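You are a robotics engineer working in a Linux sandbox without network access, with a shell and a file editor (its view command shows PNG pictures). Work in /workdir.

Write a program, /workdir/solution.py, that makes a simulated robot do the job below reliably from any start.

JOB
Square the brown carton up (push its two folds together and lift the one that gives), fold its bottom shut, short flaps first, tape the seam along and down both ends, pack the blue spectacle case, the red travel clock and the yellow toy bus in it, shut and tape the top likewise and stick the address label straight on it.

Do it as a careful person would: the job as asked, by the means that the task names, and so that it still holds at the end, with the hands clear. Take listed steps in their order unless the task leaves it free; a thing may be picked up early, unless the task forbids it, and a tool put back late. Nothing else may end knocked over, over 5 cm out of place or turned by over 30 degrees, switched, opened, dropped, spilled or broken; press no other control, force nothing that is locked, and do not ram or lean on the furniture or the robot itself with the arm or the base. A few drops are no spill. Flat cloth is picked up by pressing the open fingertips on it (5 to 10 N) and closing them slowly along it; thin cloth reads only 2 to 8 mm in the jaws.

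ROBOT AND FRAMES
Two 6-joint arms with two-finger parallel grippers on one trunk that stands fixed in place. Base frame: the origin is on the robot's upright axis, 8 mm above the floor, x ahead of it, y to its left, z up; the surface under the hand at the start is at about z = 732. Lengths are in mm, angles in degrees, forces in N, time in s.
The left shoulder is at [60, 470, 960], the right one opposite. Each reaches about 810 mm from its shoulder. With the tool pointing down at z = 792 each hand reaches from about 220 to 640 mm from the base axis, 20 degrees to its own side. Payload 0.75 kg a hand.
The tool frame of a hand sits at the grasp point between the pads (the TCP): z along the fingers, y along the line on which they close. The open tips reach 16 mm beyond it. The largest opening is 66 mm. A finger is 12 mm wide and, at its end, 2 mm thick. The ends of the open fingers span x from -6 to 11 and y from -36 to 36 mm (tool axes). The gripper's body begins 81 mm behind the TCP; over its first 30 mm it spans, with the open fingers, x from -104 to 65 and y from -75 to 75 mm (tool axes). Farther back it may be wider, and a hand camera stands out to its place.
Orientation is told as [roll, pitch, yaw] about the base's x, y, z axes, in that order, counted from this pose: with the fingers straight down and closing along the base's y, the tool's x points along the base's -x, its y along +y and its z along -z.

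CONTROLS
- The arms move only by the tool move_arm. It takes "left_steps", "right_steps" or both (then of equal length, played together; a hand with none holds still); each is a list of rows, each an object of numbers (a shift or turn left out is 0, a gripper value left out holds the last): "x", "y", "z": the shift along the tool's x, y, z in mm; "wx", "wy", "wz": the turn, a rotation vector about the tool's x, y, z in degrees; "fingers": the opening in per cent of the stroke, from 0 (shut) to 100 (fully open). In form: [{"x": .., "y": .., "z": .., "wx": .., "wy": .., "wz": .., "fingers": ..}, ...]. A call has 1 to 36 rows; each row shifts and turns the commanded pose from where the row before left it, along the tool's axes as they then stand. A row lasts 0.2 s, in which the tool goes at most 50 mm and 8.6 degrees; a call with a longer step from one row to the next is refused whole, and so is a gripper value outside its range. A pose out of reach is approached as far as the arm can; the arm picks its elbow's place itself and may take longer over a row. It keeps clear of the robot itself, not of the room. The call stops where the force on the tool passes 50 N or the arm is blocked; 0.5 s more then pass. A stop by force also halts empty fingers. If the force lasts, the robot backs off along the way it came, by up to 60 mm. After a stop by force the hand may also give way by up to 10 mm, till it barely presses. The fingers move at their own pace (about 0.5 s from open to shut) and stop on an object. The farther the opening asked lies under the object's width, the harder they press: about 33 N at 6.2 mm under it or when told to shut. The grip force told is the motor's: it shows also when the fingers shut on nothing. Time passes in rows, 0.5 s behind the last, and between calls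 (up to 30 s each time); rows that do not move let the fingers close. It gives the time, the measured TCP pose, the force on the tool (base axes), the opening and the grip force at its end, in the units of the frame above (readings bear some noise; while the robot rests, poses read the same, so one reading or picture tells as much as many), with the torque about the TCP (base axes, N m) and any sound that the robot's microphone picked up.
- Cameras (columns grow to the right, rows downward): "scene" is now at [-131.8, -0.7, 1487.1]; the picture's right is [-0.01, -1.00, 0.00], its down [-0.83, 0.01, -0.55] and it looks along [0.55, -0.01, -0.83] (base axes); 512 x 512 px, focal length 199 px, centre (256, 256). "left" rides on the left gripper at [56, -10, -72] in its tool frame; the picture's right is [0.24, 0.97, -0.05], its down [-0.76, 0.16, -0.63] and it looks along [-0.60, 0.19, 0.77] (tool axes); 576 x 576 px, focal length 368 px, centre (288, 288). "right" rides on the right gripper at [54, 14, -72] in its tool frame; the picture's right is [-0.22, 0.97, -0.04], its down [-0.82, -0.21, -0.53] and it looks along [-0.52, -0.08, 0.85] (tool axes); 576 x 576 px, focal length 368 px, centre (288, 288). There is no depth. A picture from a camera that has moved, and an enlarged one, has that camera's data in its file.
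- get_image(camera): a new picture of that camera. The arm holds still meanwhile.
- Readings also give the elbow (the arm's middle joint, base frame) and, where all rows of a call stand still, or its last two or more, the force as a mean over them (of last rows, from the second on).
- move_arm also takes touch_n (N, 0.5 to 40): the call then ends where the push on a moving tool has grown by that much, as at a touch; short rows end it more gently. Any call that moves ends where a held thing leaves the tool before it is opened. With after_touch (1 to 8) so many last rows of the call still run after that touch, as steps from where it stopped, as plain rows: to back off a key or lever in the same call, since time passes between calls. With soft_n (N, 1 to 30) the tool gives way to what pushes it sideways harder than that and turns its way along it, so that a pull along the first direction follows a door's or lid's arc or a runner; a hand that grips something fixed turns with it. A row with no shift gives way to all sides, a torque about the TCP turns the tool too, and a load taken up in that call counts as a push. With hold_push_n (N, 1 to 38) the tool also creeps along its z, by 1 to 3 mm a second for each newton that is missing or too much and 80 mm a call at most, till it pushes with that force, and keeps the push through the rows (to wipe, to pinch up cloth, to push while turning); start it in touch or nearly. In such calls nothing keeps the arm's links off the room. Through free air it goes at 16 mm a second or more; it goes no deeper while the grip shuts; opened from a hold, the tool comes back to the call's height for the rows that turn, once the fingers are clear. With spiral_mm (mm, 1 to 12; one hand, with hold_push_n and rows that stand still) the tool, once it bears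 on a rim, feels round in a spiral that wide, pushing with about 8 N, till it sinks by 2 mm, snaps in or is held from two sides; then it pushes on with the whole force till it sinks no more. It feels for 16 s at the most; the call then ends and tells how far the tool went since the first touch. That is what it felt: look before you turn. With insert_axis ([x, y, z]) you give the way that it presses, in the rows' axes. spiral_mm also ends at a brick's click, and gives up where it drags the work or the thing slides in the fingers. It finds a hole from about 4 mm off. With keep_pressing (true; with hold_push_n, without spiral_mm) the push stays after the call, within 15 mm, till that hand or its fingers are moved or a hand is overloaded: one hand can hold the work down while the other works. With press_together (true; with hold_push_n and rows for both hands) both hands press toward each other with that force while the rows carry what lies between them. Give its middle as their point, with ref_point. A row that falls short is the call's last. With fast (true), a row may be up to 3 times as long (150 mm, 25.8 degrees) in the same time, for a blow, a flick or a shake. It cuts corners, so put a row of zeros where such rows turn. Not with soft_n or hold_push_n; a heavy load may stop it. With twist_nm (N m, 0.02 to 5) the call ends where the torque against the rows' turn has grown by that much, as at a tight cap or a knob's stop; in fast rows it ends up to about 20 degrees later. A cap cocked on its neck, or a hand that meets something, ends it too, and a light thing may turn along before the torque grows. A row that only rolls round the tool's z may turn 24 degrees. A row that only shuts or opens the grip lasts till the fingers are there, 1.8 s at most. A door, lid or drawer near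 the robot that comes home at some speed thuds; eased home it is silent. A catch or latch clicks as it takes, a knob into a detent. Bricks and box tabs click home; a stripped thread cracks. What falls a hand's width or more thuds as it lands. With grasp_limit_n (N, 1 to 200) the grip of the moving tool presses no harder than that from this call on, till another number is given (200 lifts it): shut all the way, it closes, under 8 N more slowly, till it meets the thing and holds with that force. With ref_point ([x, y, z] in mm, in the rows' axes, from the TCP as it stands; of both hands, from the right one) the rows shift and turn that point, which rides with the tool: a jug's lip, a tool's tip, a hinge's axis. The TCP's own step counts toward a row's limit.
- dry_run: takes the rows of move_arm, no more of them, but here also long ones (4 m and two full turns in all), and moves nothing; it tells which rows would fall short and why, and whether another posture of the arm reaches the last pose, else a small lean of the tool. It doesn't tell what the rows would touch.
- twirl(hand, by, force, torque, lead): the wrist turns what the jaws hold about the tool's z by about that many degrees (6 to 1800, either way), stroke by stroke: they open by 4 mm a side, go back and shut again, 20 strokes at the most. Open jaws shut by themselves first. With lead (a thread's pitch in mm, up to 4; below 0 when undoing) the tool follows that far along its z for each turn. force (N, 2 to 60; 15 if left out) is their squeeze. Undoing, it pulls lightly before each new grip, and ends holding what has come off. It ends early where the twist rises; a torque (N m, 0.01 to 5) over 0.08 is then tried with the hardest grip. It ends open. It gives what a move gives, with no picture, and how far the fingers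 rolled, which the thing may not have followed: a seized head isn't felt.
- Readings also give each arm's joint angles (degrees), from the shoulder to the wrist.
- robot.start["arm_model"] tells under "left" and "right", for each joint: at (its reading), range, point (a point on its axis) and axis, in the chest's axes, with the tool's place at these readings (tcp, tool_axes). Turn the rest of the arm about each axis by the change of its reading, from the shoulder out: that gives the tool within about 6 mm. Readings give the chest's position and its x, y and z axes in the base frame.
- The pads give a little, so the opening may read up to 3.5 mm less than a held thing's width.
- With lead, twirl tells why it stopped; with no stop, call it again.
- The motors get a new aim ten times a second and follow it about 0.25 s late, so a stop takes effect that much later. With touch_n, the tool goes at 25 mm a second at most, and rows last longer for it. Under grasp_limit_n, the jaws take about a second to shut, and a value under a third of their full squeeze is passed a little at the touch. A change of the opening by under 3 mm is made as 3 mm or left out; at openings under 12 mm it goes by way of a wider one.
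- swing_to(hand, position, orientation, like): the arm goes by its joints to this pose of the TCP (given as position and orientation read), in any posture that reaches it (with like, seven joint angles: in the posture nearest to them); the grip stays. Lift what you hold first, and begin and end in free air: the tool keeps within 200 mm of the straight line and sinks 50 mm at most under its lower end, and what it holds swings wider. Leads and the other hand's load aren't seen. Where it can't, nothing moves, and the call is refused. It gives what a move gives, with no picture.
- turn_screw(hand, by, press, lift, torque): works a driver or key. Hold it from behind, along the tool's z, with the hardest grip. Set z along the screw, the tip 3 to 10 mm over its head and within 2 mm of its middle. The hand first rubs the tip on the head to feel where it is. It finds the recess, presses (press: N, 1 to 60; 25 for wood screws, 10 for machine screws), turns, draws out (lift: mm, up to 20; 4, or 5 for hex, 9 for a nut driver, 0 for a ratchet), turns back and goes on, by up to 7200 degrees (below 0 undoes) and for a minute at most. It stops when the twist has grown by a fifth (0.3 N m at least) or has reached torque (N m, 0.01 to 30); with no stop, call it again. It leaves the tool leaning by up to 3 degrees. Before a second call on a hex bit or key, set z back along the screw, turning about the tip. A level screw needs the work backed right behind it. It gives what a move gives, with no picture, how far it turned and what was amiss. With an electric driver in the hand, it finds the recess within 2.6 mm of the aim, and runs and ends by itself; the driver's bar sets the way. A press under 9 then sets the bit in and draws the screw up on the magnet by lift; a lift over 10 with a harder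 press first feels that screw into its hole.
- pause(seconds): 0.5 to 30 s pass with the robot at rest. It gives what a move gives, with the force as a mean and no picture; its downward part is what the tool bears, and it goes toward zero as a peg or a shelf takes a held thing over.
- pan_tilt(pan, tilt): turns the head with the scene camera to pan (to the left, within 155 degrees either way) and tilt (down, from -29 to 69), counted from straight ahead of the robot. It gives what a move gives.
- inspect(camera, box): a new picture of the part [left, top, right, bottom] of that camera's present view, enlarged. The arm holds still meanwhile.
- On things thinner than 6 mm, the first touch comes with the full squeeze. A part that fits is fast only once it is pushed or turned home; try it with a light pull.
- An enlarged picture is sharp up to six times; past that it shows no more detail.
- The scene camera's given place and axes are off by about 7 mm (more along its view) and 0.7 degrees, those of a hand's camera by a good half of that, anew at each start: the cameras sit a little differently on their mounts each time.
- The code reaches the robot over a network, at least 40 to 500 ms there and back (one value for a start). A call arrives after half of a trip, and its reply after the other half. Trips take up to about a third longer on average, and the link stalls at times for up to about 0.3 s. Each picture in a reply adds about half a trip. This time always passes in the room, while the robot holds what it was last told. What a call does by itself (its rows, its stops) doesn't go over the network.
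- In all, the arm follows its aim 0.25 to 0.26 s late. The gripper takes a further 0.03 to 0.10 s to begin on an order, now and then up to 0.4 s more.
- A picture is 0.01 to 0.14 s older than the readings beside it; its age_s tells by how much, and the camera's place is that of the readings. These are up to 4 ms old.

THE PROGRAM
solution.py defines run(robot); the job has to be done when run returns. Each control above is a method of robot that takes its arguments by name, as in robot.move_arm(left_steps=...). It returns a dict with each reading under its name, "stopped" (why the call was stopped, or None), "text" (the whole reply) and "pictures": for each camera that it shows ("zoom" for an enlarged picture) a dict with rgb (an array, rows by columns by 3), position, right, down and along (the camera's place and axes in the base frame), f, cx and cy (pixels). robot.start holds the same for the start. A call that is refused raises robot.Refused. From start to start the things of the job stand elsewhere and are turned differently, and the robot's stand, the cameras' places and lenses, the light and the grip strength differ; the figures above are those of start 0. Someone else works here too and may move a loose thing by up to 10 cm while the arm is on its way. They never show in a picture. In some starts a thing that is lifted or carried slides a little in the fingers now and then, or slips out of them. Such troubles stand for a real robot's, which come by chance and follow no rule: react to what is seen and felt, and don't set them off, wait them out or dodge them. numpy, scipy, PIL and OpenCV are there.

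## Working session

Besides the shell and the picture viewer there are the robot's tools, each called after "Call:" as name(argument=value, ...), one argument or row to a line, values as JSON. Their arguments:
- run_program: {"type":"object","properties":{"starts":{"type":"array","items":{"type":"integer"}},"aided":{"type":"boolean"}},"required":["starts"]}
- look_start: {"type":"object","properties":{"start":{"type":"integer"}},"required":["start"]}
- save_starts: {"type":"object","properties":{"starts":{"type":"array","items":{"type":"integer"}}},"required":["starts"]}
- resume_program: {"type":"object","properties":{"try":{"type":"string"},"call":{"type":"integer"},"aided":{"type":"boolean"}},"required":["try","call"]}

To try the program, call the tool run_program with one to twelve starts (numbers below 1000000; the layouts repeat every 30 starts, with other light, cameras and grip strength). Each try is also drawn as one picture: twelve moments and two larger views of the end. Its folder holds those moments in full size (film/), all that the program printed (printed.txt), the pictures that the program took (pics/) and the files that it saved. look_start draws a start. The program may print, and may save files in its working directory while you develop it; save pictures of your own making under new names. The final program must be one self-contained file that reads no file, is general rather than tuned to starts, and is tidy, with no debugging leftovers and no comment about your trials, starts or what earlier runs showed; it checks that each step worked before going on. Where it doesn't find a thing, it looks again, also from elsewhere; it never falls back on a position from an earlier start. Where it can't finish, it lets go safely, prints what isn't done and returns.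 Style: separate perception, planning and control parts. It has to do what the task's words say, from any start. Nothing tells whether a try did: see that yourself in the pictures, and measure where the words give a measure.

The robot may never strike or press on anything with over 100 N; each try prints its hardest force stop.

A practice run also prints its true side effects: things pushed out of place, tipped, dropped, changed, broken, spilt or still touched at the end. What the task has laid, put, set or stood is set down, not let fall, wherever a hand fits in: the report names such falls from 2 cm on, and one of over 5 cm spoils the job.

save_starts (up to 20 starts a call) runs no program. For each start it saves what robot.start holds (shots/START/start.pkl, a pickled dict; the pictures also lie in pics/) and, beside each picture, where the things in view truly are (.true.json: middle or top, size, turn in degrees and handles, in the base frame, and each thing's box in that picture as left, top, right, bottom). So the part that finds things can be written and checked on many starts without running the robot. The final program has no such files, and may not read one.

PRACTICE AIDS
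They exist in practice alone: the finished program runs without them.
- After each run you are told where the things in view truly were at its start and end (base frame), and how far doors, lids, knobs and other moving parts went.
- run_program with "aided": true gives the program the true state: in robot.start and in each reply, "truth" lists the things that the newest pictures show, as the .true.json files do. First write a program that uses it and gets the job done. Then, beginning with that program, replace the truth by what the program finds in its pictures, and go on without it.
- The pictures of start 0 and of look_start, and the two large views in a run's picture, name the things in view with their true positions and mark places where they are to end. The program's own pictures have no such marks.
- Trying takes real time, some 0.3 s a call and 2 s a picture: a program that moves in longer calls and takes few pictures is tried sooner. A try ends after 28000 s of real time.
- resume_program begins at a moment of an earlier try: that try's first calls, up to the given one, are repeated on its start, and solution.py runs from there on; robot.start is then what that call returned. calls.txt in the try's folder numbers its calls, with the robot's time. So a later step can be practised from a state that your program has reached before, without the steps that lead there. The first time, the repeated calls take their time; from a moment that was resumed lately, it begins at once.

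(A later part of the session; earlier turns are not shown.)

```bash
cd /workdir && cat dev/e4.py | cut -c1-200; echo ------; cat dev/e18.py dev/e19.py dev/e20.py dev/e21.py | cut -c1-200; echo -----; cat dev/e22.py dev/e23.py dev/e24.py | cut -c1-200; ls runs/04[0-4]*/ | head -80
```

```text
def run(robot):
    b=Bot(robot)
    b.snap('scene','s0'); b.snap('left','l0')
    c=b.T['brown carton']; z0=731; ex=Rz(c['yaw'])[:,0]; ey=Rz(c['yaw'])[:,1]
    C=np.array([*c['centre'][:2],z0+73.5])
    def state(tag,P=None):
        b.snap('left',tag+'l'); b.snap('right',tag+'r'); b.zoom([400,-160,z0+100],260,tag); print(tag,cart(b),f1(b.force('right')),b.r['right_gripper_width'])
    RL=frame([0.45,-0.89,-1],x=[0,0,-1]); b.swing('left',[330,150,1080],RL)
    hinge=C+71.7*up-50*ey
    a=25; d=ey*cs(a)-up*sn(a)
    R=frame(d,x=ex)
    tip=hinge-d*25
    b.swing('right',tcp(tip-70*d+60*up,R),R); b.go('right',tcp(tip-60*d-25*up,R),R,60); b.settle('right',tcp(tip-60*d-25*up,R),R)
    b.go('right',tcp(tip-8*up,R)+b.cmd['right'][0]-b.meas('right')[0],step=15); state('a0')
    b.go('right',b.cmd['right'][0]+8*up,g=0,hold=3); state('a1')
    b.by('right',90*up); state('a2')
    yaw=-15; E=Rz(yaw); W=np.array([400,-140,z0]); R2=frame(-up,x=E[:,0])
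    t2=W+71.7*E[:,1]+196*up
    b.go('right',tcp(t2+70*up,R2),R2); b.settle('right',tcp(t2+40*up,R2),R2); state('a3')
    b.by('right',-42*up,step=10,hold=1); state('a4')
    b.grip('right',50); b.by('right',90*up); state('a5')
------
def run(robot):
    b=Bot(robot); z0=731
    C=np.array([301,-111,z0+171.]); E=Rz(-37); ex,ey=E[:,:2].T
    def gun():
        b.snap('right','rr'); g=b.T.get('red tape gun'); mp,mR=b.meas('right')
        if not g or not b.r['clock']: return mp+[0,0,-190],mR@(Ry(-40)@DOWN).T
        a=np.array(g['centre'])-g['handles'][0]
        G=Rot.align_vectors([unit(a),mR[:,1]],[unit([93.5,19.5,0]),[0,1,0]],weights=[100,1])[0].as_matrix()
        return np.array(g['centre'])+G@[139.5,-50.5,2],G
    def state(tag,z=True):
        b.snap('left',tag+'l'); P,G=gun()
        if z: b.zoom([370,-160,z0+170],140,tag)
        print(tag,[b.T.get(f'brown carton {n} bottom flap',{}).get('now') for n in ('back','front')],np.round((b.T['brown carton']['centre']-C)@E+[0,72,50]),'roller',np.round((P-C)@E),np.round(G[:,0]@
    def to(P,pitch=0,fresh=True):
        nonlocal ref
        if fresh:
            Q,G=gun(); p,R=b.cmd['right']; ref=(G.T@(p-Q),G.T@R)
        Gn=E@Ry(-pitch)@np.column_stack([[0,0,-1],[1,0,0],[0,-1,0]])
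        b.move(right=(C+E@np.array(P,float)+Gn@ref[0],Gn@ref[1]),step=6,hold=2)
    ref=None
    b.snap('scene','s0')
    b.by('right',45*ex+25*up,step=8,hold=2); state('a0',0)
    to([105,0,40]); state('a1')
    to([85,0,30]); to([85,0,-10],0,False); state('a2')
    to([65,0,-10],0,False); state('a3',0)
    to([45,0,-10],0,False); state('a4',0)
    to([25,0,-10],0,False); state('a5')
    to([45,0,60],0,False); state('a6')
    print([n for n in b.T])
def run(robot):
    b=Bot(robot); z0=731
    C=np.array([301,-111,z0+171.]); E=Rz(-37); ex,ey=E[:,:2].T
    def gun():
        b.snap('right','rr'); g=b.T.get('red tape gun'); mp,mR=b.meas('right')
        if not g or not b.r['clock']: return mp+[0,0,-190],mR@(Ry(-40)@DOWN).T
        a=np.array(g['centre'])-g['handles'][0]
        G=Rot.align_vectors([unit(a),mR[:,1]],[unit([93.5,19.5,0]),[0,1,0]],weights=[100,1])[0].as_matrix()
        return np.array(g['centre'])+G@[139.5,-50.5,2],G
    def state(tag,z=True):
        P,G=gun()
        if z: b.zoom([370,-160,z0+170],140,tag); b.snap('right',tag+'r')
        print(tag,'roller',np.round((P-C)@E),np.round(G[:,0]@E,2),*[np.round(b.force(h)@E) for h in ['right']])
    def to(P,pitch=0,fresh=True):
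        nonlocal ref
        if fresh:
            Q,G=gun(); p,R=b.cmd['right']; ref=(G.T@(p-Q),G.T@R)
        Gn=E@Ry(-pitch)@np.column_stack([[0,0,-1],[1,0,0],[0,-1,0]])
        b.move(right=(C+E@np.array(P,float)+Gn@ref[0],Gn@ref[1]),step=6,hold=2)
    ref=None
    b.snap('scene','s0')
    to([40,0,35]); to([40,0,0],0,False); state('a0',0)
    for a in (-20,-35,-45,-55):
        to([40,0,3],a,False); state(f'p{-a}',a==-55)
    to([60,0,70],-55,False); state('a1')
    to([160,0,50],0,False); to([150,0,-50]); to([135,0,-50]); state('a2')
    to([100,0,-50],0,False); state('a3',0)
    to([100,0,-35],0,False); state('a4',0)
    to([80,0,-35],0,False); state('a5',0)
    to([80,0,-15],0,False); state('a6',0)
    to([170,0,-15],0,False); state('a7')
def run(robot):
    b=Bot(robot); z0=731
    C=np.array([301,-111,z0+171.]); E=Rz(-37); ex,ey=E[:,:2].T
    def gun():
        b.snap('right','rr'); g=b.T.get('red tape gun'); mp,mR=b.meas('right')
        if not g or not b.r['clock']: return mp+[0,0,-190],mR@(Ry(-40)@DOWN).T
        a=np.array(g['centre'])-g['handles'][0]
        G=Rot.align_vectors([unit(a),mR[:,1]],[unit([93.5,19.5,0]),[0,1,0]],weights=[100,1])[0].as_matrix()
        return np.array(g['centre'])+G@[139.5,-50.5,2],G
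    def state(tag,z=True):
        P,G=gun()
        if z: b.zoom([370,-160,z0+170],140,tag); b.snap('right',tag+'r')
        print(tag,'roller',np.round((P-C)@E),np.round(G[:,0]@E,2),*[np.round(b.force(h)@E) for h in ['right']])
    def to(P,pitch=0,fresh=True):
        nonlocal ref
        if fresh:
            Q,G=gun(); p,R=b.cmd['right']; ref=(G.T@(p-Q),G.T@R)
        Gn=E@Ry(-pitch)@np.column_stack([[0,0,-1],[1,0,0],[0,-1,0]])
        b.move(right=(C+E@np.array(P,float)+Gn@ref[0],Gn@ref[1]),step=6,hold=2)
    ref=None
    b.snap('scene','s0')
    to([160,0,-60],-30); to([140,0,-62],-30);  to([128,0,-60],-30); state('a0',0)
    z=-60
    for x in (118,110,102,94,86):
        z+=5; to([x,0,z],-30,False); state(f'x{x}',0)
    to([170,0,-40],-30,False); state('a1')
    to([160,0,-60],-70); to([140,0,-62],-70);  to([128,0,-60],-70); state('b0',0)
    z=-60
    for x in (118,110,102,94,86):
        z+=5; to([x,0,z],-70,False); state(f'x{x}',0)
    to([86,0,-5],-70,False); state('b1',0)
    to([170,0,0],-70,False); state('b2')
def run(robot):
    b=Bot(robot); z0=731
    C=np.array([301,-111,z0+171.]); E=Rz(-37); ex,ey=E[:,:2].T
    def gun():
        b.snap('right','rr'); g=b.T.get('red tape gun'); mp,mR=b.meas('right')
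        if not g or not b.r['clock']: return mp+[0,0,-190],mR@(Ry(-40)@DOWN).T
        a=np.array(g['centre'])-g['handles'][0]
        G=Rot.align_vectors([unit(a),mR[:,1]],[unit([93.5,19.5,0]),[0,1,0]],weights=[100,1])[0].as_matrix()
        return np.array(g['centre'])+G@[139.5,-50.5,2],G
    def state(tag,z=True):
        P,G=gun()
        if z: b.zoom([370,-160,z0+170],140,tag); b.snap('right',tag+'r')
        print(tag,'roller',np.round((P-C)@E),np.round(G[:,0]@E,2),*[np.round(b.force(h)@E) for h in ['right']])
    def to(P,pitch=0,fresh=True):
        nonlocal ref
        if fresh:
            Q,G=gun(); p,R=b.cmd['right']; ref=(G.T@(p-Q),G.T@R)
        Gn=E@Ry(-pitch)@np.column_stack([[0,0,-1],[1,0,0],[0,-1,0]])
        b.move(right=(C+E@np.array(P,float)+Gn@ref[0],Gn@ref[1]),step=6,hold=2)
    ref=None
    b.snap('scene','s0')
    done=False
    for pitch in (-8,-25,-45,-60):
        to([150,0,-28],pitch); to([135,0,-28],pitch);  to([126,0,-28],pitch); state('a0',0)
        for x in (114,106,98,88,76):
            to([x,0,-28],pitch,False); done='heard: rip' in b.r['text']; state(f'x{x}',0)
            if done: break
        if done: break
        to([150,0,-28],pitch,False)
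    for z in (-35,-42,-49,-56,-63,-70):
        to([x,0,z],pitch,False); state(f'z{z}',0)
    for x in (150,180,200,220,240):
        to([x,0,-40],pitch,False); state(f'x{x}',0)
    b.snap('right','last')
-----
def run(robot):
    b=Bot(robot); b.snap('scene','s0')
    L=b.T['address label']; c=np.array(L['centre']); d=Rz(L['yaw'])[:,1]; z0=b.T['label feeder']['foot_top_z'][0]
    def state(tag,z=True):
        b.snap('left',tag+'l'); b.snap('right',tag+'r'); mp,mR=b.meas('left'); t=b.T['address label']
        if z: b.zoom(mp+40*mR[:,2],110,tag)
        print(tag,t['centre'],t['size'],t['yaw'],t['tilt'],t['foot_top_z'],np.round((t['centre']-mp)@mR),np.round(b.force('left')),b.r['left_gripper_width'],b.r['left_gripper_force'])
    R=frame(d*cs(25)-up*sn(25),y=up)
    if R[1,0]>0: R=R@Rz(180)
    tip=c-d*(57-17)
    RR=frame(c+[0,0,30]-np.array([430,-200,930]),x=-up); b.swing('right',[450,-60,900],RR)
    P=tcp(tip-45*d,R)
    b.swing('left',P+60*up,R); b.go('left',P,R,30); b.settle('left',P,R); state('a0',0)
    b.by('left',45*d,step=10); b.settle('left',tcp(tip,R),R,1); state('a1')
    b.grip('left',0); state('a2')
    b.by('left',-25*d+10*up,step=5); state('a3',0)
    b.by('left',-40*d+20*up,step=8); state('a4')
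    b.by('left',-50*d+60*up,step=10); state('a5')
    K=b.T['brown carton']; E=Rz(K['yaw']); ex=E[:,0]; Q=np.array(K['centre'])-40*ex; Q[2]=z0+12
    R2=Rz(K['yaw']-L['yaw']-90)@R
    b.swing('right',[430,-330,860],frame([0,1,-0.3],x=-up))
    b.swing('left',tcp(Q+90*up,R2),R2); b.settle('left',tcp(Q+90*up,R2),R2); state('b0')
    b.by('left',-55*up,step=8); state('b1')
    b.by('left',-45*up,step=8); state('b2')
    b.grip('left',12); state('b3',0)
    b.by('left',-40*ex+5*up,step=5); state('b4')
    b.by('left',-40*ex+60*up,step=10); state('b5')
def run(robot):
    b=Bot(robot); b.snap('scene','s0'); z0=739
    def state(tag,z=True):
        b.snap('left',tag+'l'); b.snap('right',tag+'r'); mp,mR=b.meas('left'); t=b.T['address label']
        if z: b.zoom(mp+40*mR[:,2],110,tag)
        print(tag,t['centre'],t['size'],t['yaw'],t['tilt'],t['foot_top_z'],np.round((t['centre']-mp)@mR),np.round(b.force('left')),b.r['left_gripper_width'],b.r['left_gripper_force'])
    R2=Rz(-40)@b.cmd['left'][1]; Q=np.array([370,-60,z0+12.]); ex=unit(R2[:,2]*[1,1,0]); R2=rot(np.cross(up,ex),17)@R2
    b.go('left',tcp(Q+110*up,R2),R2); b.settle('left',tcp(Q+110*up,R2),R2); state('b0')
    b.by('left',-55*up-20*ex,step=8); state('b1')
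    b.by('left',-35*up-10*ex,step=8); state('b2',0)
    b.by('left',-40*up,step=8); state('b3')
    b.grip('left',12); state('b4',0)
    b.by('left',-40*ex+15*up,step=5); state('b5')
    b.by('left',-40*ex+60*up,step=10); state('b6')
def run(robot):
    b=Bot(robot); b.snap('scene','s0'); z0=739
    def state(tag,z=True):
        b.snap('left',tag+'l'); b.snap('right',tag+'r'); mp,mR=b.meas('left'); t=b.T['address label']
        if z: b.zoom(mp+40*mR[:,2],110,tag)
        print(tag,t['centre'],t['size'],t['yaw'],t['tilt'],t['foot_top_z'],np.round((t['centre']-mp)@mR),np.round(b.force('left')),b.r['left_gripper_width'],b.r['left_gripper_force'])
    p,R=b.cmd['left']; ex=unit(R[:,2]*[1,1,0]); ey=np.cross(up,ex)
    b.by('left',30*up+10*ex,step=5); state('c0',0)
    b.by('left',50*up+10*ex,step=5); state('c1')
    b.by('left',-40*ex+40*up,step=5); state('c2',0)
    b.by('left',80*up,step=15); state('c3')
    c=np.array(b.T['address label']['centre']); d=Rz(b.T['address label']['yaw'])[:,1]
    if c[2]<770:
        b.by('left',[0,200,0])
        RR=frame(-up,y=d); RR=RR if RR[1,0]<0 else RR@Rz(180)
        b.swing('right',c+90*up,RR); b.go('right',c+40*up,RR,0); b.press('right',8); state('d0',0)
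        b.by('right',40*d,step=5); state('d1',0); b.by('right',100*up); state('d2')
runs/040_start2/:
calls.txt
film
film.png
last.pkl
last.png
log.jsonl
pics
printed.txt
rr.pkl
rr.png
s0.pkl
s0.png
solution.py

runs/041_start2/:
calls.txt
film
film.png
last.pkl
last.png
log.jsonl
pics
printed.txt
rr.pkl
rr.png
s0.pkl
s0.png
solution.py

runs/042_start22/:
a0l.pkl
a0l.png
a0r.pkl
a0r.png
a1.pkl
a1.png
a1l.pkl
a1l.png
a1r.pkl
a1r.png
a2.pkl
a2.png
a2l.pkl
a2l.png
a2r.pkl
a2r.png
a3l.pkl
a3l.png
a3r.pkl
a3r.png
a4.pkl
a4.png
a4l.pkl
a4l.png
a4r.pkl
a4r.png
a5.pkl
a5.png
a5l.pkl
a5l.png
a5r.pkl
a5r.png
calls.txt
film
film.png
log.jsonl
pics
printed.txt
s0.pkl
s0.png
solution.py

runs/043_start22/:
b0.pkl
b0.png
b0l.pkl
b0l.png
b0r.pkl
b0r.png
```

```bash
cd /workdir && ls runs/041_start2/ runs/041_start2/film runs/039_start2 | head -80; cat runs/041_start2/printed.txt | cut -c1-160 | head -60; ls tmp | head -50
```

```text
runs/039_start2:
a1.pkl
a1.png
a1r.pkl
a1r.png
b2.pkl
b2.png
b2r.pkl
b2r.png
calls.txt
film
film.png
log.jsonl
pics
printed.txt
rr.pkl
rr.png
s0.pkl
s0.png
solution.py

runs/041_start2/:
calls.txt
film
film.png
last.pkl
last.png
log.jsonl
pics
printed.txt
rr.pkl
rr.png
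s0.pkl
s0.png
solution.py

runs/041_start2/film:
00_561s.png
01_561s.png
02_563s.png
03_563s.png
04_563s.png
05_563s.png
06_594s.png
07_594s.png
08_594s.png
09_594s.png
10_613s.png
11_613s.png
a0 roller [127.  -2. -29.] [-0.13 -0.01 -0.99] [ 2.  1. -4.]
x114 roller [118.  -3. -29.] [-0.13 -0.02 -0.99] [ 3.  2. -4.]
x106 roller [117.  -1. -29.] [-0.12  0.   -0.99] [ 4.  2. -4.]
x98 roller [118.  -2. -29.] [-0.1  0.  -1. ] [ 4.  3. -2.]
   >>  ['heard: rip']
x88 roller [118.  -2. -30.] [-0.06  0.01 -1.  ] [ 6.  2. -3.]
   >>  ['heard: rip']
z-35 roller [118.  -2. -35.] [-0.06  0.01 -1.  ] [ 6.  2. -3.]
z-42 roller [116.   0. -39.] [-0.07  0.02 -1.  ] [ 5.  1. -2.]
z-49 roller [115.  -1. -45.] [-0.07  0.02 -1.  ] [ 5.  1. -3.]
z-56 roller [118.   2. -49.] [-0.05  0.03 -1.  ] [ 4. -1. -3.]
z-63 roller [116.   1. -54.] [-0.06  0.02 -1.  ] [ 4.  0. -2.]
z-70 roller [118.   4. -63.] [-0.04  0.03 -1.  ] [ 5.  0. -2.]
x150 roller [138.   0. -37.] [-0.15  0.01 -0.99] [-2. -2. -5.]
x180 roller [167.   2. -37.] [-0.16  0.02 -0.99] [-2. -1. -6.]
x200 roller [185.   0. -36.] [-0.16  0.02 -0.99] [-2. -2. -5.]
   >>  ['heard: snap']
x220 roller [207.  -0. -37.] [-0.16  0.01 -0.99] [-2. -1. -5.]
x240 roller [226.   2. -36.] [-0.16  0.02 -0.99] [-2. -0. -5.]
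_all.py
fake
m.png
m1.png
maps.png
starts0.png
starts1.png
starts2.png
```

```bash
cd /workdir/dev && python3 - <<'E'
from lib import *
fs=['/workdir/runs/039_start2/a1.png','/workdir/runs/039_start2/a1r.png','/workdir/runs/041_start2/last.png']+glob.glob('/workdir/runs/037_start2/a5*.png')+glob.glob('/workdir/runs/050_start23/p05[5-8]_*.png')[:1]
print(fs)
montage([cv2.resize(np.array(Image.open(f))[...,:3],(512,512)) for f in fs][:8],4)
E
```

```text
['/workdir/runs/039_start2/a1.png', '/workdir/runs/039_start2/a1r.png', '/workdir/runs/041_start2/last.png', '/workdir/runs/037_start2/a5.png', '/workdir/runs/037_start2/a5l.png', '/workdir/runs/050_start23/p056_genexpr.png']
```

View /workdir/tmp/m.png

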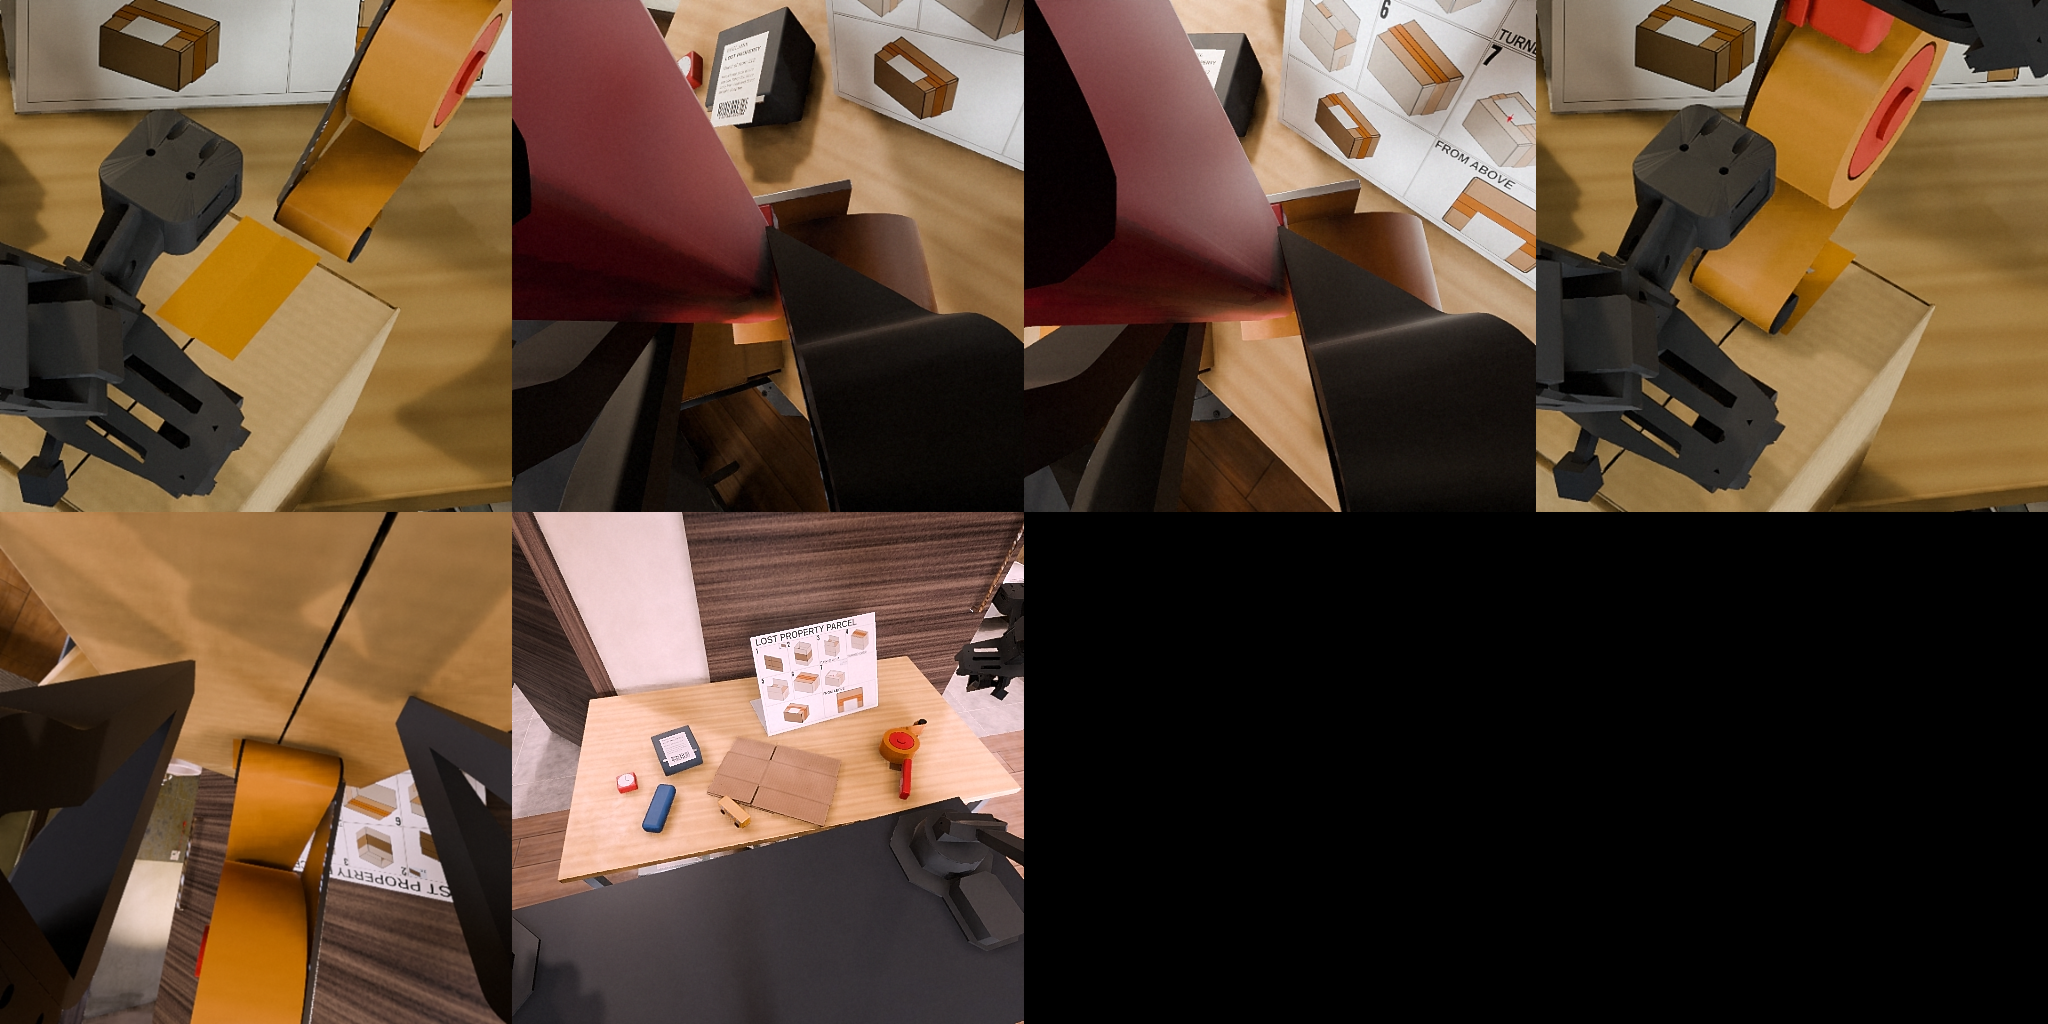

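```bash
cd /workdir/dev && python3 - <<'E'
from cp import *
ims=[]
for run in ('050_start23','050_start16','049_start12'):
    try: j=load_job(run,'get_ready')
    except Exception as e: print(run,e); continue
    g=j.scene.things[GUN]
    f=sorted(glob.glob(f'/workdir/runs/{run}/p*_genexpr.png'))[-1]; p=load_pic(f)
    for h in (56,):
        X,Y=np.meshgrid(np.arange(100,360,.4),np.arange(100,-70,-.4))
        P=g.pose.at(np.stack([X,Y,0*X+h],-1)); im=sample(p.rgb,p.project(P)).astype(np.uint8).copy()
        for x in range(100,360,20):
            for y in range(-60,100,20): cv2.circle(im,(int((x-100)/.4),int((100-y)/.4)),2 if (x%100 or y) else 4,(0,255,0),-1)
        ims.append(im); print(f1(g.pose.local(p.camera.p)))
montage(ims,3)
E
ls /workdir/runs/0{15,16}_*/ | head -60
```

```text
[-586.5, 194.8, 751.5]
[-469.3, 510.2, 753.3]
049_start12 'Rig' object has no attribute '_view2'
/workdir/runs/015_start10/:
a0.pkl
a0.png
a0r.pkl
a0r.png
a1.pkl
a1.png
a1r.pkl
a1r.png
b0.pkl
b0.png
b0r.pkl
b0r.png
b1.pkl
b1.png
b1r.pkl
b1r.png
b2.pkl
b2.png
b2r.pkl
b2r.png
c0.pkl
c0.png
c0r.pkl
c0r.png
c1.pkl
c1.png
c1r.pkl
c1r.png
c2.pkl
c2.png
c2r.pkl
c2r.png
c3.pkl
c3.png
c3r.pkl
c3r.png
c4.pkl
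c4.png
c4r.pkl
c4r.png
calls.txt
film
film.png
pics
printed.txt
r0.pkl
r0.png
r1.pkl
r1.png
r2.pkl
r2.png
s0.pkl
s0.png
solution.py

/workdir/runs/016_start10/:
a0l.pkl
a0l.png
a1l.pkl
```

View /workdir/tmp/m.png

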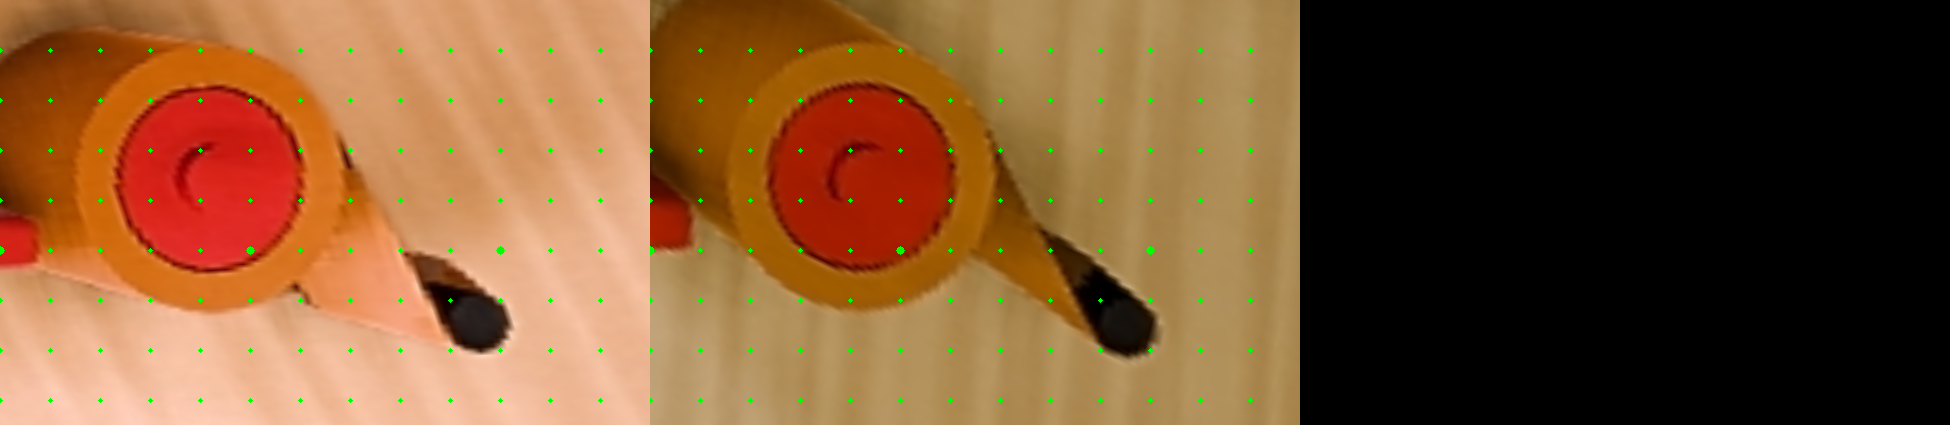

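```bash
cd /workdir/dev && python3 - <<'E'
from lib import *
fs=[f'/workdir/runs/015_start10/{n}.png' for n in 'r0 r1 a0 b0 b2 c2'.split()]
montage([cv2.resize(np.array(Image.open(f))[...,:3],(450,450)) for f in fs],3)
print(pickle.load(open(glob.glob('/workdir/runs/047_start23/p009*.pkl')[0],'rb'))['truth'].get('red tape gun'))
print(layout(0)['red tape gun'])
E
```

```text
{'name': 'red tape gun', 'centre': [382.0, -583.0, 773.0], 'size': [307.0, 125.0, 58.0], 'yaw': -33.0, 'tilt': 0, 'foot_top_z': [744.0, 802.0], 'handles': [[294.0, -546.0, 773.0]]}Traceback (most recent call last):
  File "<stdin>", line 5, in <module>
KeyError: 'red tape gun'
```

View /workdir/tmp/m.png

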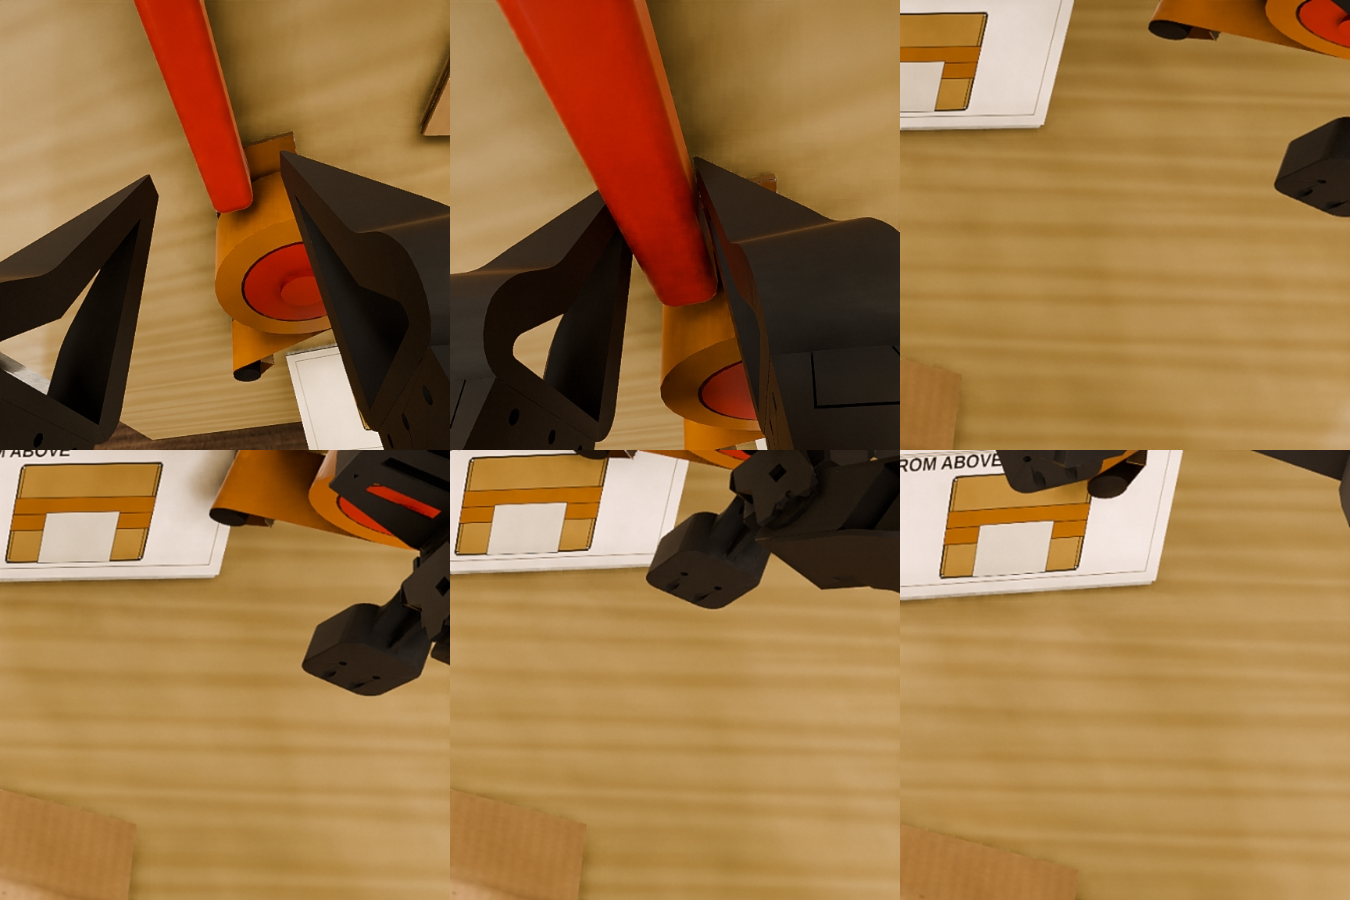

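```bash
cd /workdir/dev
python3 - <<'E'
from sub import *
# --- loads
sub('b_','''class Kinematics:
''','''class Load(namedtuple('Load', 'boxes weight centre contact')):
    """What a hand carries, in tool axes, and the point with which it pushes on things."""

    @classmethod
    def held_by(cls, tool, boxes, weight, contact=None):
        boxes = [box._replace(pose=tool.inverse() @ box.pose) for box in boxes]
        return cls(boxes, weight, boxes[0].corners().mean(0), TIP if contact is None else tool.local(contact))

    def placed(self, tool):
        return [box._replace(pose=tool @ box.pose) for box in self.boxes]


NO_LOAD = Load([], 0.0, TIP, TIP)
NO_PUSH = np.zeros(3)
# Where a hand is to go (None: it stays), its opening (None: as it is) and the force that it is to exert there.
Goal = namedtuple('Goal', 'pose width push', defaults=(None, None, NO_PUSH))


def as_goals(way):
    return [Goal(step) if isinstance(step, Pose) else step for step in (way if isinstance(way, list) else [way])]


class Kinematics:
''')
between('b_','    def lead(',None,'''    def lead(self, q, moving, push, load):
        """How far the command must lie beyond the angles q for the soft joints to get there.

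        `moving` is each joint's sense of motion, `push` the force that the hand is to exert."""
        tool, points, axes = self.chain(q)

        def torque(point, force):
            return np.einsum('ij,ij->i', np.cross(point - points, force), axes) / 1000

        own = (torque(points[2], 11.8 * UP) * vec(1, 1, 0, 0, 0, 0) + torque(points[3], 6.9 * UP)
               + torque(tool.at((-10, 0, 80 - HAND)), 7.8 * UP))
        added = torque(tool.at(load.centre), load.weight * UP) + torque(tool.at(load.contact), push)
        friction = (FRICTION + LOAD_FRICTION * np.abs(own + added)) * moving
        return SAG * own + friction + np.degrees(added / STIFFNESS)


''')
sub('m_','''NO_PUSH = np.zeros(3)
Goal = namedtuple('Goal', 'pose width push', defaults=(None, None, NO_PUSH))


''','')
sub('m_','''        self.calibration = calibration
        self.read''','''        self.calibration, self.load = calibration, NO_LOAD
        self.read''')
sub('m_','self.lead(q, moving, push)','self.lead(q, moving, push, self.load)')
sub('m_','arm.lead(q, moving, push)','arm.lead(q, moving, NO_PUSH, arm.load)')
sub('m_','def swing(self, side, pose, push=NO_PUSH):','def swing(self, side, pose):')
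sub('m_','arm.command, arm.sure, arm.q_aim, arm.moving, arm.push = command, True, q, moving, push','arm.command, arm.sure, arm.q_aim, arm.moving = command, True, q, moving')
sub('m_','return hand_boxes(self.pose) + self.links(self.q)','return hand_boxes(self.pose) + self.links(self.q) + self.load.placed(self.pose)')
sub('m_','''        goals = {side: [Goal(g) if isinstance(g, Pose) else g for g in (own if isinstance(own, list) else [own])]
                 for side, own in goals.items()}
''','''        goals = {side: as_goals(way) for side, way in goals.items()}
''')
sub('h_','with its hand and a load (points in tool axes), has','with its hand and its load, has')
sub('h_','width=WIDEST, load=()):','width=WIDEST, load=NO_LOAD):')
sub('h_','np.vstack([hand_points(round(width)), *load])','np.vstack([hand_points(round(width))] + [edge_points(box.corners(), 35) for box in load.boxes])')
sub('h_','''    def slack(self, poses, gap=12.0):
        """1 or more where all poses are well within reach and clear by the gap, 0 or less where one is not at all."""
        angles = [self.arm.inverse(pose) for pose in poses]''','''    def slack(self, way, gap=12.0):
        """1 or more where a way is well within reach and clear by the gap, 0 or less where it is not at all."""
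        angles = [self.arm.inverse(goal.pose) for goal in as_goals(way)]''')
sub('h_','''        """The best of some lists of poses."""
        return best_of(options, lambda poses: self.slack(poses, gap))''','''        """The best of some ways."""
        return best_of(options, lambda way: self.slack(way, gap))''')
sub('h_','''        raise Trouble(f'there is no free way for the {self.arm.side} hand')
''','''        raise Trouble(f'there is no free way for the {self.arm.side} hand')


def choose_ways(ways, boxes, width=WIDEST):
    """For each hand the best of the ways that ways(side) yields."""
    chosen, slack = {}, 1.0
    for side in SIDES:
        choice = Room(side, boxes, width).choose(ways(side))
        if not choice:
            return choice
        chosen[side], slack = choice.option, min(slack, choice.slack)
    return Choice(chosen, slack)
''')
# --- scene: taken things
sub('g_','self.things, self.carton, self.feeder = {}, None, None','self.things, self.carton, self.feeder = {}, None, None\n        self.taken = set()')
sub('g_','if kind in self.things and kind not in but]','if kind not in self.taken and kind not in but]')
# --- carton frames
between('f_','    def panels(self):','    def solids(self):','''    def wall(self, k):
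        """The frame in the middle of a wall's inner face: y inward, z toward the free end."""
        is_long = k in (FRONT, BACK)
        wall = upright(*(-WIDTH / 2 * self.across), 0) if is_long else upright(LENGTH / 2, 0, 0, self.corner)
        return self.tube @ upright(0, 0, 0, 180 * (k in (BACK, LEFT))) @ wall

    def hinge(self, k):
        return self.wall(k) @ upright(0, 0, HALF_WALLS[k][2], 0)

    def panels(self):
        """For each wall: itself, its free flap and its other flap."""
        panels = []
        for k, (angle, half) in enumerate(zip(self.flaps, HALF_WALLS)):
            wall, side = self.wall(k), half[0] - 3
            panels += [Box(wall, -half - BOARD * EY, half),
                       Box(wall @ Pose(half * UP, rot_x(-angle)), vec(-side, -BOARD, 0), vec(side, 0, FLAP)),
                       Box(wall @ Pose(-half * UP, rot_x(self.under)), vec(-side, -BOARD, -FLAP), vec(side, 0, 0))]
        return panels

''')
sub('f_','FLAT = 2.0 ','HALF_WALLS = [vec(LENGTH / 2, 0, DEPTH / 2), vec(WIDTH / 2, 0, DEPTH / 2 - BOARD)] * 2\nFLAT = 2.0 ')
sub('f_','''    @property
    def across(self):''','''    @classmethod
    def standing(cls, base, under, flaps=0.0):
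        return cls(base, False, 90.0, np.zeros(4) + flaps, under)

    @property
    def across(self):''')
sub('e_','ROLLER = vec(293, -31, 31)','ROLLER = vec(293, -30, 31)')
sub('e_','''for solid in GUN.solids[1:] + [GUN_FRAME]]''','''for solid in GUN.solids[1:] + [GUN_FRAME]]''')
# --- worker
sub('n_','ITEM_WEIGHT = 0.8 * UP\n\n\n','')
between('n_','    def room(self','    def travel_both(','''    def gap_to_other(self, side, pose):
        arm = self.arms[side]
        return Room(side, self.arms[OTHER[side]].boxes(), load=arm.load).gaps(arm.inverse(pose)).min()

    def travel(self, side, pose, width=None):
        """Take a hand through free air to a pose."""
        arm, scene = self.arms[side], self.scene
        if self.gap_to_other(side, pose) < 5:
            self.park(OTHER[side])
        for _ in range(3):
            boxes = scene.boxes() + [scene.top()] + self.arms[OTHER[side]].boxes()
            boxes += [] if Carton in scene.taken else [scene.carton.box]
            path = Room(side, boxes, max(arm.width, width or 0), arm.load).route(arm.q, pose)
            arrived = self.rig.move(**{side: [Goal(step, width) for step in path]})
            if arrived and (arm.sure or self.rig.swing(side, pose)):
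                return
        raise Trouble(f'the {side} hand does not get to its place')

''')
E
grep -n "ITEM_WEIGHT" ../src/*.py; grep -h -o "held thing[^\"]*" ../runs/*/log.* ../runs/*/printed.txt | sort | uniq -c | head -5; grep -h -o "heard: [a-z ,]*" ../runs/*/log.* ../runs/*/printed.txt | sort | uniq -c
```

```text
../src/n_hands.py:104:        self.rig.move(step=12, left=Goal(pose.shifted(50 * UP), None, ITEM_WEIGHT))
../src/n_hands.py:123:                self.travel('left', pose.shifted(30 * UP), push=ITEM_WEIGHT, load=load, but=[kind])
      2 held thing left the tool; []
     11 heard: rip
      2 heard: snap
```

```bash
cd /workdir && cat > src/j_plan_flaps.py <<'E'
# ======================================================================================
# Planning: folding, taping and carrying
# ======================================================================================

SHORT_FLAPS = {'left': LEFT, 'right': RIGHT}
LONG_FLAPS = {'left': BACK, 'right': FRONT}
PINCH_DEPTH = 27.0


def inward(frame, side):
    """The heading from a hand's end of the carton to its middle."""
    return frame.yaw + 90 - 90 * SIDES[side]


class Flap:
    """One free flap of the standing carton, to be bent inward (sense 1) or outward (-1) by a fingertip."""

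    RADIUS = 48.0

    def __init__(self, carton, k, sense):
        self.hinge, self.rest, self.sense = carton._replace(corner=90).hinge(k), carton.flaps[k], sense
        self.length = 2 * HALF_WALLS[k][0]

    def spot(self, angle, off=0.0):
        """Where the fingertip touches the flap at some angle, or stands off it."""
        return self.hinge.at(rot_x(-angle) @ (0, -BOARD / 2 - self.sense * (BOARD + off), self.RADIUS))

    def push(self, angle):
        """The force that holds it there. The crease is elastic at first and then yields."""
        moment = np.clip(0.049 * self.sense * (angle - self.rest), 0, max(0.31 + 0.018 * self.sense * angle, 0))
        return self.hinge.R @ rot_x(-angle) @ EY * self.sense * moment * self.length / self.RADIUS

    def stroke(self, angles):
        """Spots and pushes that come down beside the flap and bend it through some angles."""
        beside = -self.sense * (25 + FLAP * max(sin(-self.sense * self.rest), 0))
        return ([(self.hinge.at((0, beside, height)), NO_PUSH) for height in (100, 44)]
                + [(self.spot(angle), self.push(angle)) for angle in angles])


def over_short_flap(carton, side):
    """Tool axes with the jaws closing along the seam."""
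    return [tool_axes(inward(carton.base, side), lean, SIDES[side] * roll)
            for lean, roll in around((14, 20, 26), (-90, 90))]


def over_long_flap(carton, side, cants):
    """Tool axes that lean in from a hand's end of the carton, and a little from its side."""
    return [carton.base.R @ rot_x(-SIDES[side] * cant) @ tool_axes(90 - 90 * SIDES[side], lean)
            for lean, cant in around((35, 40, 28), cants)]


def plan_short_flaps(carton, boxes, pinches=(24, 24)):
    """Each hand folds its short flap in with one finger and pinches it against the wall, far past level."""
    def ways(side):
        flap, pinch = Flap(carton, SHORT_FLAPS[side], 1), pinches[side == 'right']
        for axes in over_short_flap(carton, side):
            closing = axes[:, 1] * np.sign(axes[:, 1] @ flap.hinge.R[:, 1])

            def goal(spot, push, width=WIDEST):
                return Goal(tip_pose(spot - closing * width / 2 - 6 * axes[:, 0], axes), width, push)

            def astride(width, gap, height=-PINCH_DEPTH, down=4.0):
                inside = width * closing @ flap.hinge.R[:, 1] - BOARD - gap
                return goal(flap.hinge.at((0, inside, height)), -down * UP, width)

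            yield ([goal(*step) for step in flap.stroke((25, 50, 70, 90))]
                   + [astride(*step) for step in np.linspace((WIDEST, 9), (pinch, 0), 6)] + [astride(pinch, 0)] * 4
                   + [astride(40, 3), astride(54, 6), astride(54, 6, 5, 0), astride(54, 6, 100, 0)])

    return choose_ways(ways, boxes)


def plan_long_flaps(carton, boxes):
    """The hands push the long flaps down from opposite sides, so that the carton stays where it is."""
    def ways(side):
        flap = Flap(carton, LONG_FLAPS[side], 1)
        back = [(flap.spot(angle, off), NO_PUSH) for angle, off in ((55, 2), (55, 30), (70, 90))]
        for axes in over_long_flap(carton, side, (12, 22)):
            yield [Goal(tip_pose(spot, axes), 0, push) for spot, push in flap.stroke((20, 45, 70, 92, 92, 92)) + back]

    return choose_ways(ways, boxes, 0)


def plan_spreading(carton, boxes, flaps):
    """The hands bend two opposite flaps outward, to make room for a hand between them."""
    def ways(side):
        flap = Flap(carton, flaps[side], -1)
        back = [(flap.spot(-25), NO_PUSH), (flap.hinge.at((0, 0, 100)), NO_PUSH)]
        for axes in over_short_flap(carton, side) if flaps is SHORT_FLAPS else over_long_flap(carton, side, (0, 10)):
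            yield [Goal(tip_pose(spot, axes), 0, push) for spot, push in flap.stroke((-20, -45, -64, -64)) + back]

    return choose_ways(ways, boxes, 0)


def pressing(spot, axes, width, push, height=60):
    return [Goal(tip_pose(spot + height * UP, axes), width), Goal(tip_pose(spot, axes), width, push)]


def plan_seam_hold(carton, boxes):
    """The left hand presses both long flaps down, with a finger on either side of the seam."""
    spot = carton.rim.at((-45, 0, BOARD))
    return Room('left', boxes).choose(pressing(spot, tool_axes(carton.base.yaw, lean), WIDEST, -14 * UP, 85)
                                      for lean in (34, 40, 28))


def plan_side_hold(carton, boxes):
    """The left hand steadies the carton from beside the seam, clear of the gun."""
    spot, push = carton.rim.at((-20, 50, BOARD)), carton.base.R @ (0, -1.5, -18)
    return Room('left', boxes, 0).choose(pressing(spot, tool_axes(carton.base.yaw - turn, lean, -90), 0, push, 30)
                                         for turn, lean in around((60, 75), (42, 50)))


GUN_WEIGHT, GUN_GRIP = 4.7, vec(105, 0, 29)
TAPE_DOWN = 55.0


def gun_grasp(lean):
    """The tool in the gun's frame. The heavy head sinks till the handle lies against the hand, at about 40."""
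    return Pose(GUN_GRIP, tool_axes(0, lean))


def gun_load(grasp):
    boxes = Thing(GUN, upright(0, 0, 0, 0), np.ones(3), 0).boxes()
    return Load.held_by(grasp, boxes, GUN_WEIGHT, ROLLER)


class Track(namedtuple('Track', 'x z normal pitch')):
    """A point of the tape's way in the carton's rim frame, the tilt of the surface there, and that of the gun."""

    def goal(self, carton, grasp, force=0.0, off=0.0):
        """The right hand's goal for the roller to press on that point, or to stand off it."""
        normal = rot_y(self.normal) @ UP
        axes = rot_y(self.pitch) @ np.column_stack([-UP, EX, -EY])
        gun = Pose(vec(self.x, 0, self.z) + (ROLLER_RADIUS + off) * normal - axes @ ROLLER, axes)
        return Goal(carton.rim @ gun @ grasp, None, carton.rim.R @ (-force * normal * (1, 1, 1.8)))


END = LENGTH / 2 + BOARD
UP_RIGHT_END = [Track(END, -TAPE_DOWN, 90, 6), Track(END, BOARD, 90, 6), Track(END, BOARD, 45, 4), Track(END, BOARD, 0, 2)]
FIRST_HALF = [Track(15, BOARD, 0, 0)]
SECOND_HALF = [Track(-END, BOARD, 0, -42)]
DOWN_LEFT_END = [Track(-END, BOARD, -45, -47), Track(-END, BOARD, -90, -52), Track(-END, -TAPE_DOWN, -90, -55)]


def taping_slack(carton, boxes, grasp=gun_grasp(38)):
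    way = [track.goal(carton, grasp) for track in UP_RIGHT_END + FIRST_HALF + SECOND_HALF + DOWN_LEFT_END]
    way = [UP_RIGHT_END[0].goal(carton, grasp, off=25), *way, DOWN_LEFT_END[-1].goal(carton, grasp, off=15)]
    return Room('right', boxes, 26, gun_load(grasp)).slack(way)


def squeezing(side, frame, roll, lean, force=0.0, off=0.0):
    """Both open fingertips on an end wall; the frame is level and midway between the hands.

    The hand is rolled about the carton's long axis from where its bracket is on top. It lies
    level half way round and leans from above again when it is upside down."""
    sign, lean = SIDES[side], 90 - (90 - lean) * cos(roll)
    axes = frame.R @ rot_x(roll) @ tool_axes(90 - 90 * sign, lean)
    spot = frame.at((-sign * (END + 5 * abs(cos(lean)) + off), 0, 0))
    return Goal(tip_pose(spot, axes), WIDEST, sign * force * frame.R[:, 0])


E
cat > dev/m1.py <<'E'
from lib import *
Z=738
def C(x,y,yaw,under,flaps=0.): return Carton.standing(upright(x,y,Z,yaw),under,flaps)
B=[ROBOT_PLATE]
def show(name,f,yaws=(-20,-35,-50,-65)):
    print(name)
    for x in range(480,270,-40):
        print(x,' | '.join(''.join('%d'%min(9,int(np.ceil(9*max(0,f(x,y,yaw))))) for y in range(40,-230,-30)).replace('0','.') for yaw in yaws))
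if __name__=='__main__':
  for u in (0,90):
    print('under',u)
    show('short',lambda *a:plan_short_flaps(C(*a,u),B).slack)
    show('long',lambda *a:plan_long_flaps(C(*a,u),B).slack)
    show('holds',lambda *a:min(plan_seam_hold(C(*a,u),B).slack,plan_side_hold(C(*a,u),B).slack))
    show('tape',lambda *a:taping_slack(C(*a,u),B))
E
cd dev && time python3 m1.py
```

```text
under 0
short
480 ......... | ......... | ......... | .....71..
440 ......... | ......... | .....48.. | ..99999..
400 ......... | ......3.. | ...19999. | 89999999.
360 ......... | ....9999. | .69999993 | 999999998
320 .....99.. | ..699999. | 999999999 | 999999999
280 ...9996.. | .8999999. | 999999999 | 999999999
long
480 ..39995.. | 599999... | 99991.... | 97.......
440 .9999993. | 9999999.. | 999999... | 9997.....
400 99999999. | 99999999. | 9999999.. | 99999....
360 999999999 | 999999998 | 99999999. | 9999992..
320 999999999 | 999999999 | 999999999 | 99999993.
280 999999999 | 999999999 | 999999999 | 99999999.
holds
480 99999.... | 999999... | 999...... | .........
440 999998... | 9999999.. | 99999.... | 92.......
400 999999... | 9999999.. | 9999992.. | 9993.....
360 9999994.. | 99999999. | 99999997. | 99999....
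320 9999999.. | 99999999. | 999999998 | 9999992..
280 9999999.. | 99999999. | 999999999 | 99999995.
tape
480 ......... | ......... | ......... | .........
440 ......... | ......... | ......... | .........
400 ......... | ......... | ......... | .........
360 ......... | ......... | ......... | .........
320 ......... | ......... | ......... | .........
280 ......... | ......... | ......... | .........
under 90
short
480 ......... | ......... | ......2.. | ...9999..
440 ......... | ......... | ...37999. | 19999999.
400 ......... | ....3999. | ..9999999 | 999999999
360 .....59.. | ..7999994 | 999999999 | 999999999
320 ...3333.. | .7999995. | 999999999 | 999999999
280 ......... | ......... | 333333332 | 999999999
long
480 ..99999.. | 9999998.. | 999992... | 999......
440 89999998. | 99999998. | 9999998.. | 99998....
400 999999995 | 999999996 | 99999999. | 999999...
360 999999999 | 999999999 | 999999999 | 9999999..
320 999999999 | 999999999 | 999999999 | 99999999.
280 999999999 | 999999999 | 999999999 | 999999999
holds
480 999999... | 9999993.. | 9983..... | .........
440 999999... | 99999993. | 999981... | 97.......
400 9999999.. | 99999999. | 9999996.. | 9997.....
360 9999999.. | 999999991 | 99999997. | 999994...
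320 99999992. | 999999999 | 999999998 | 9999996..
280 99999997. | 999999999 | 999999999 | 99999996.
tape
480 ......... | ......... | ......... | .........
440 ......... | ......... | ......... | .........
400 ......... | ......... | ......... | .........
360 ......... | ......... | ......... | .........
320 ......... | ......... | ......... | .........
280 ......... | ......... | ......... | .........
real	0m7.050s
user	0m7.128s
sys	0m0.056s
```

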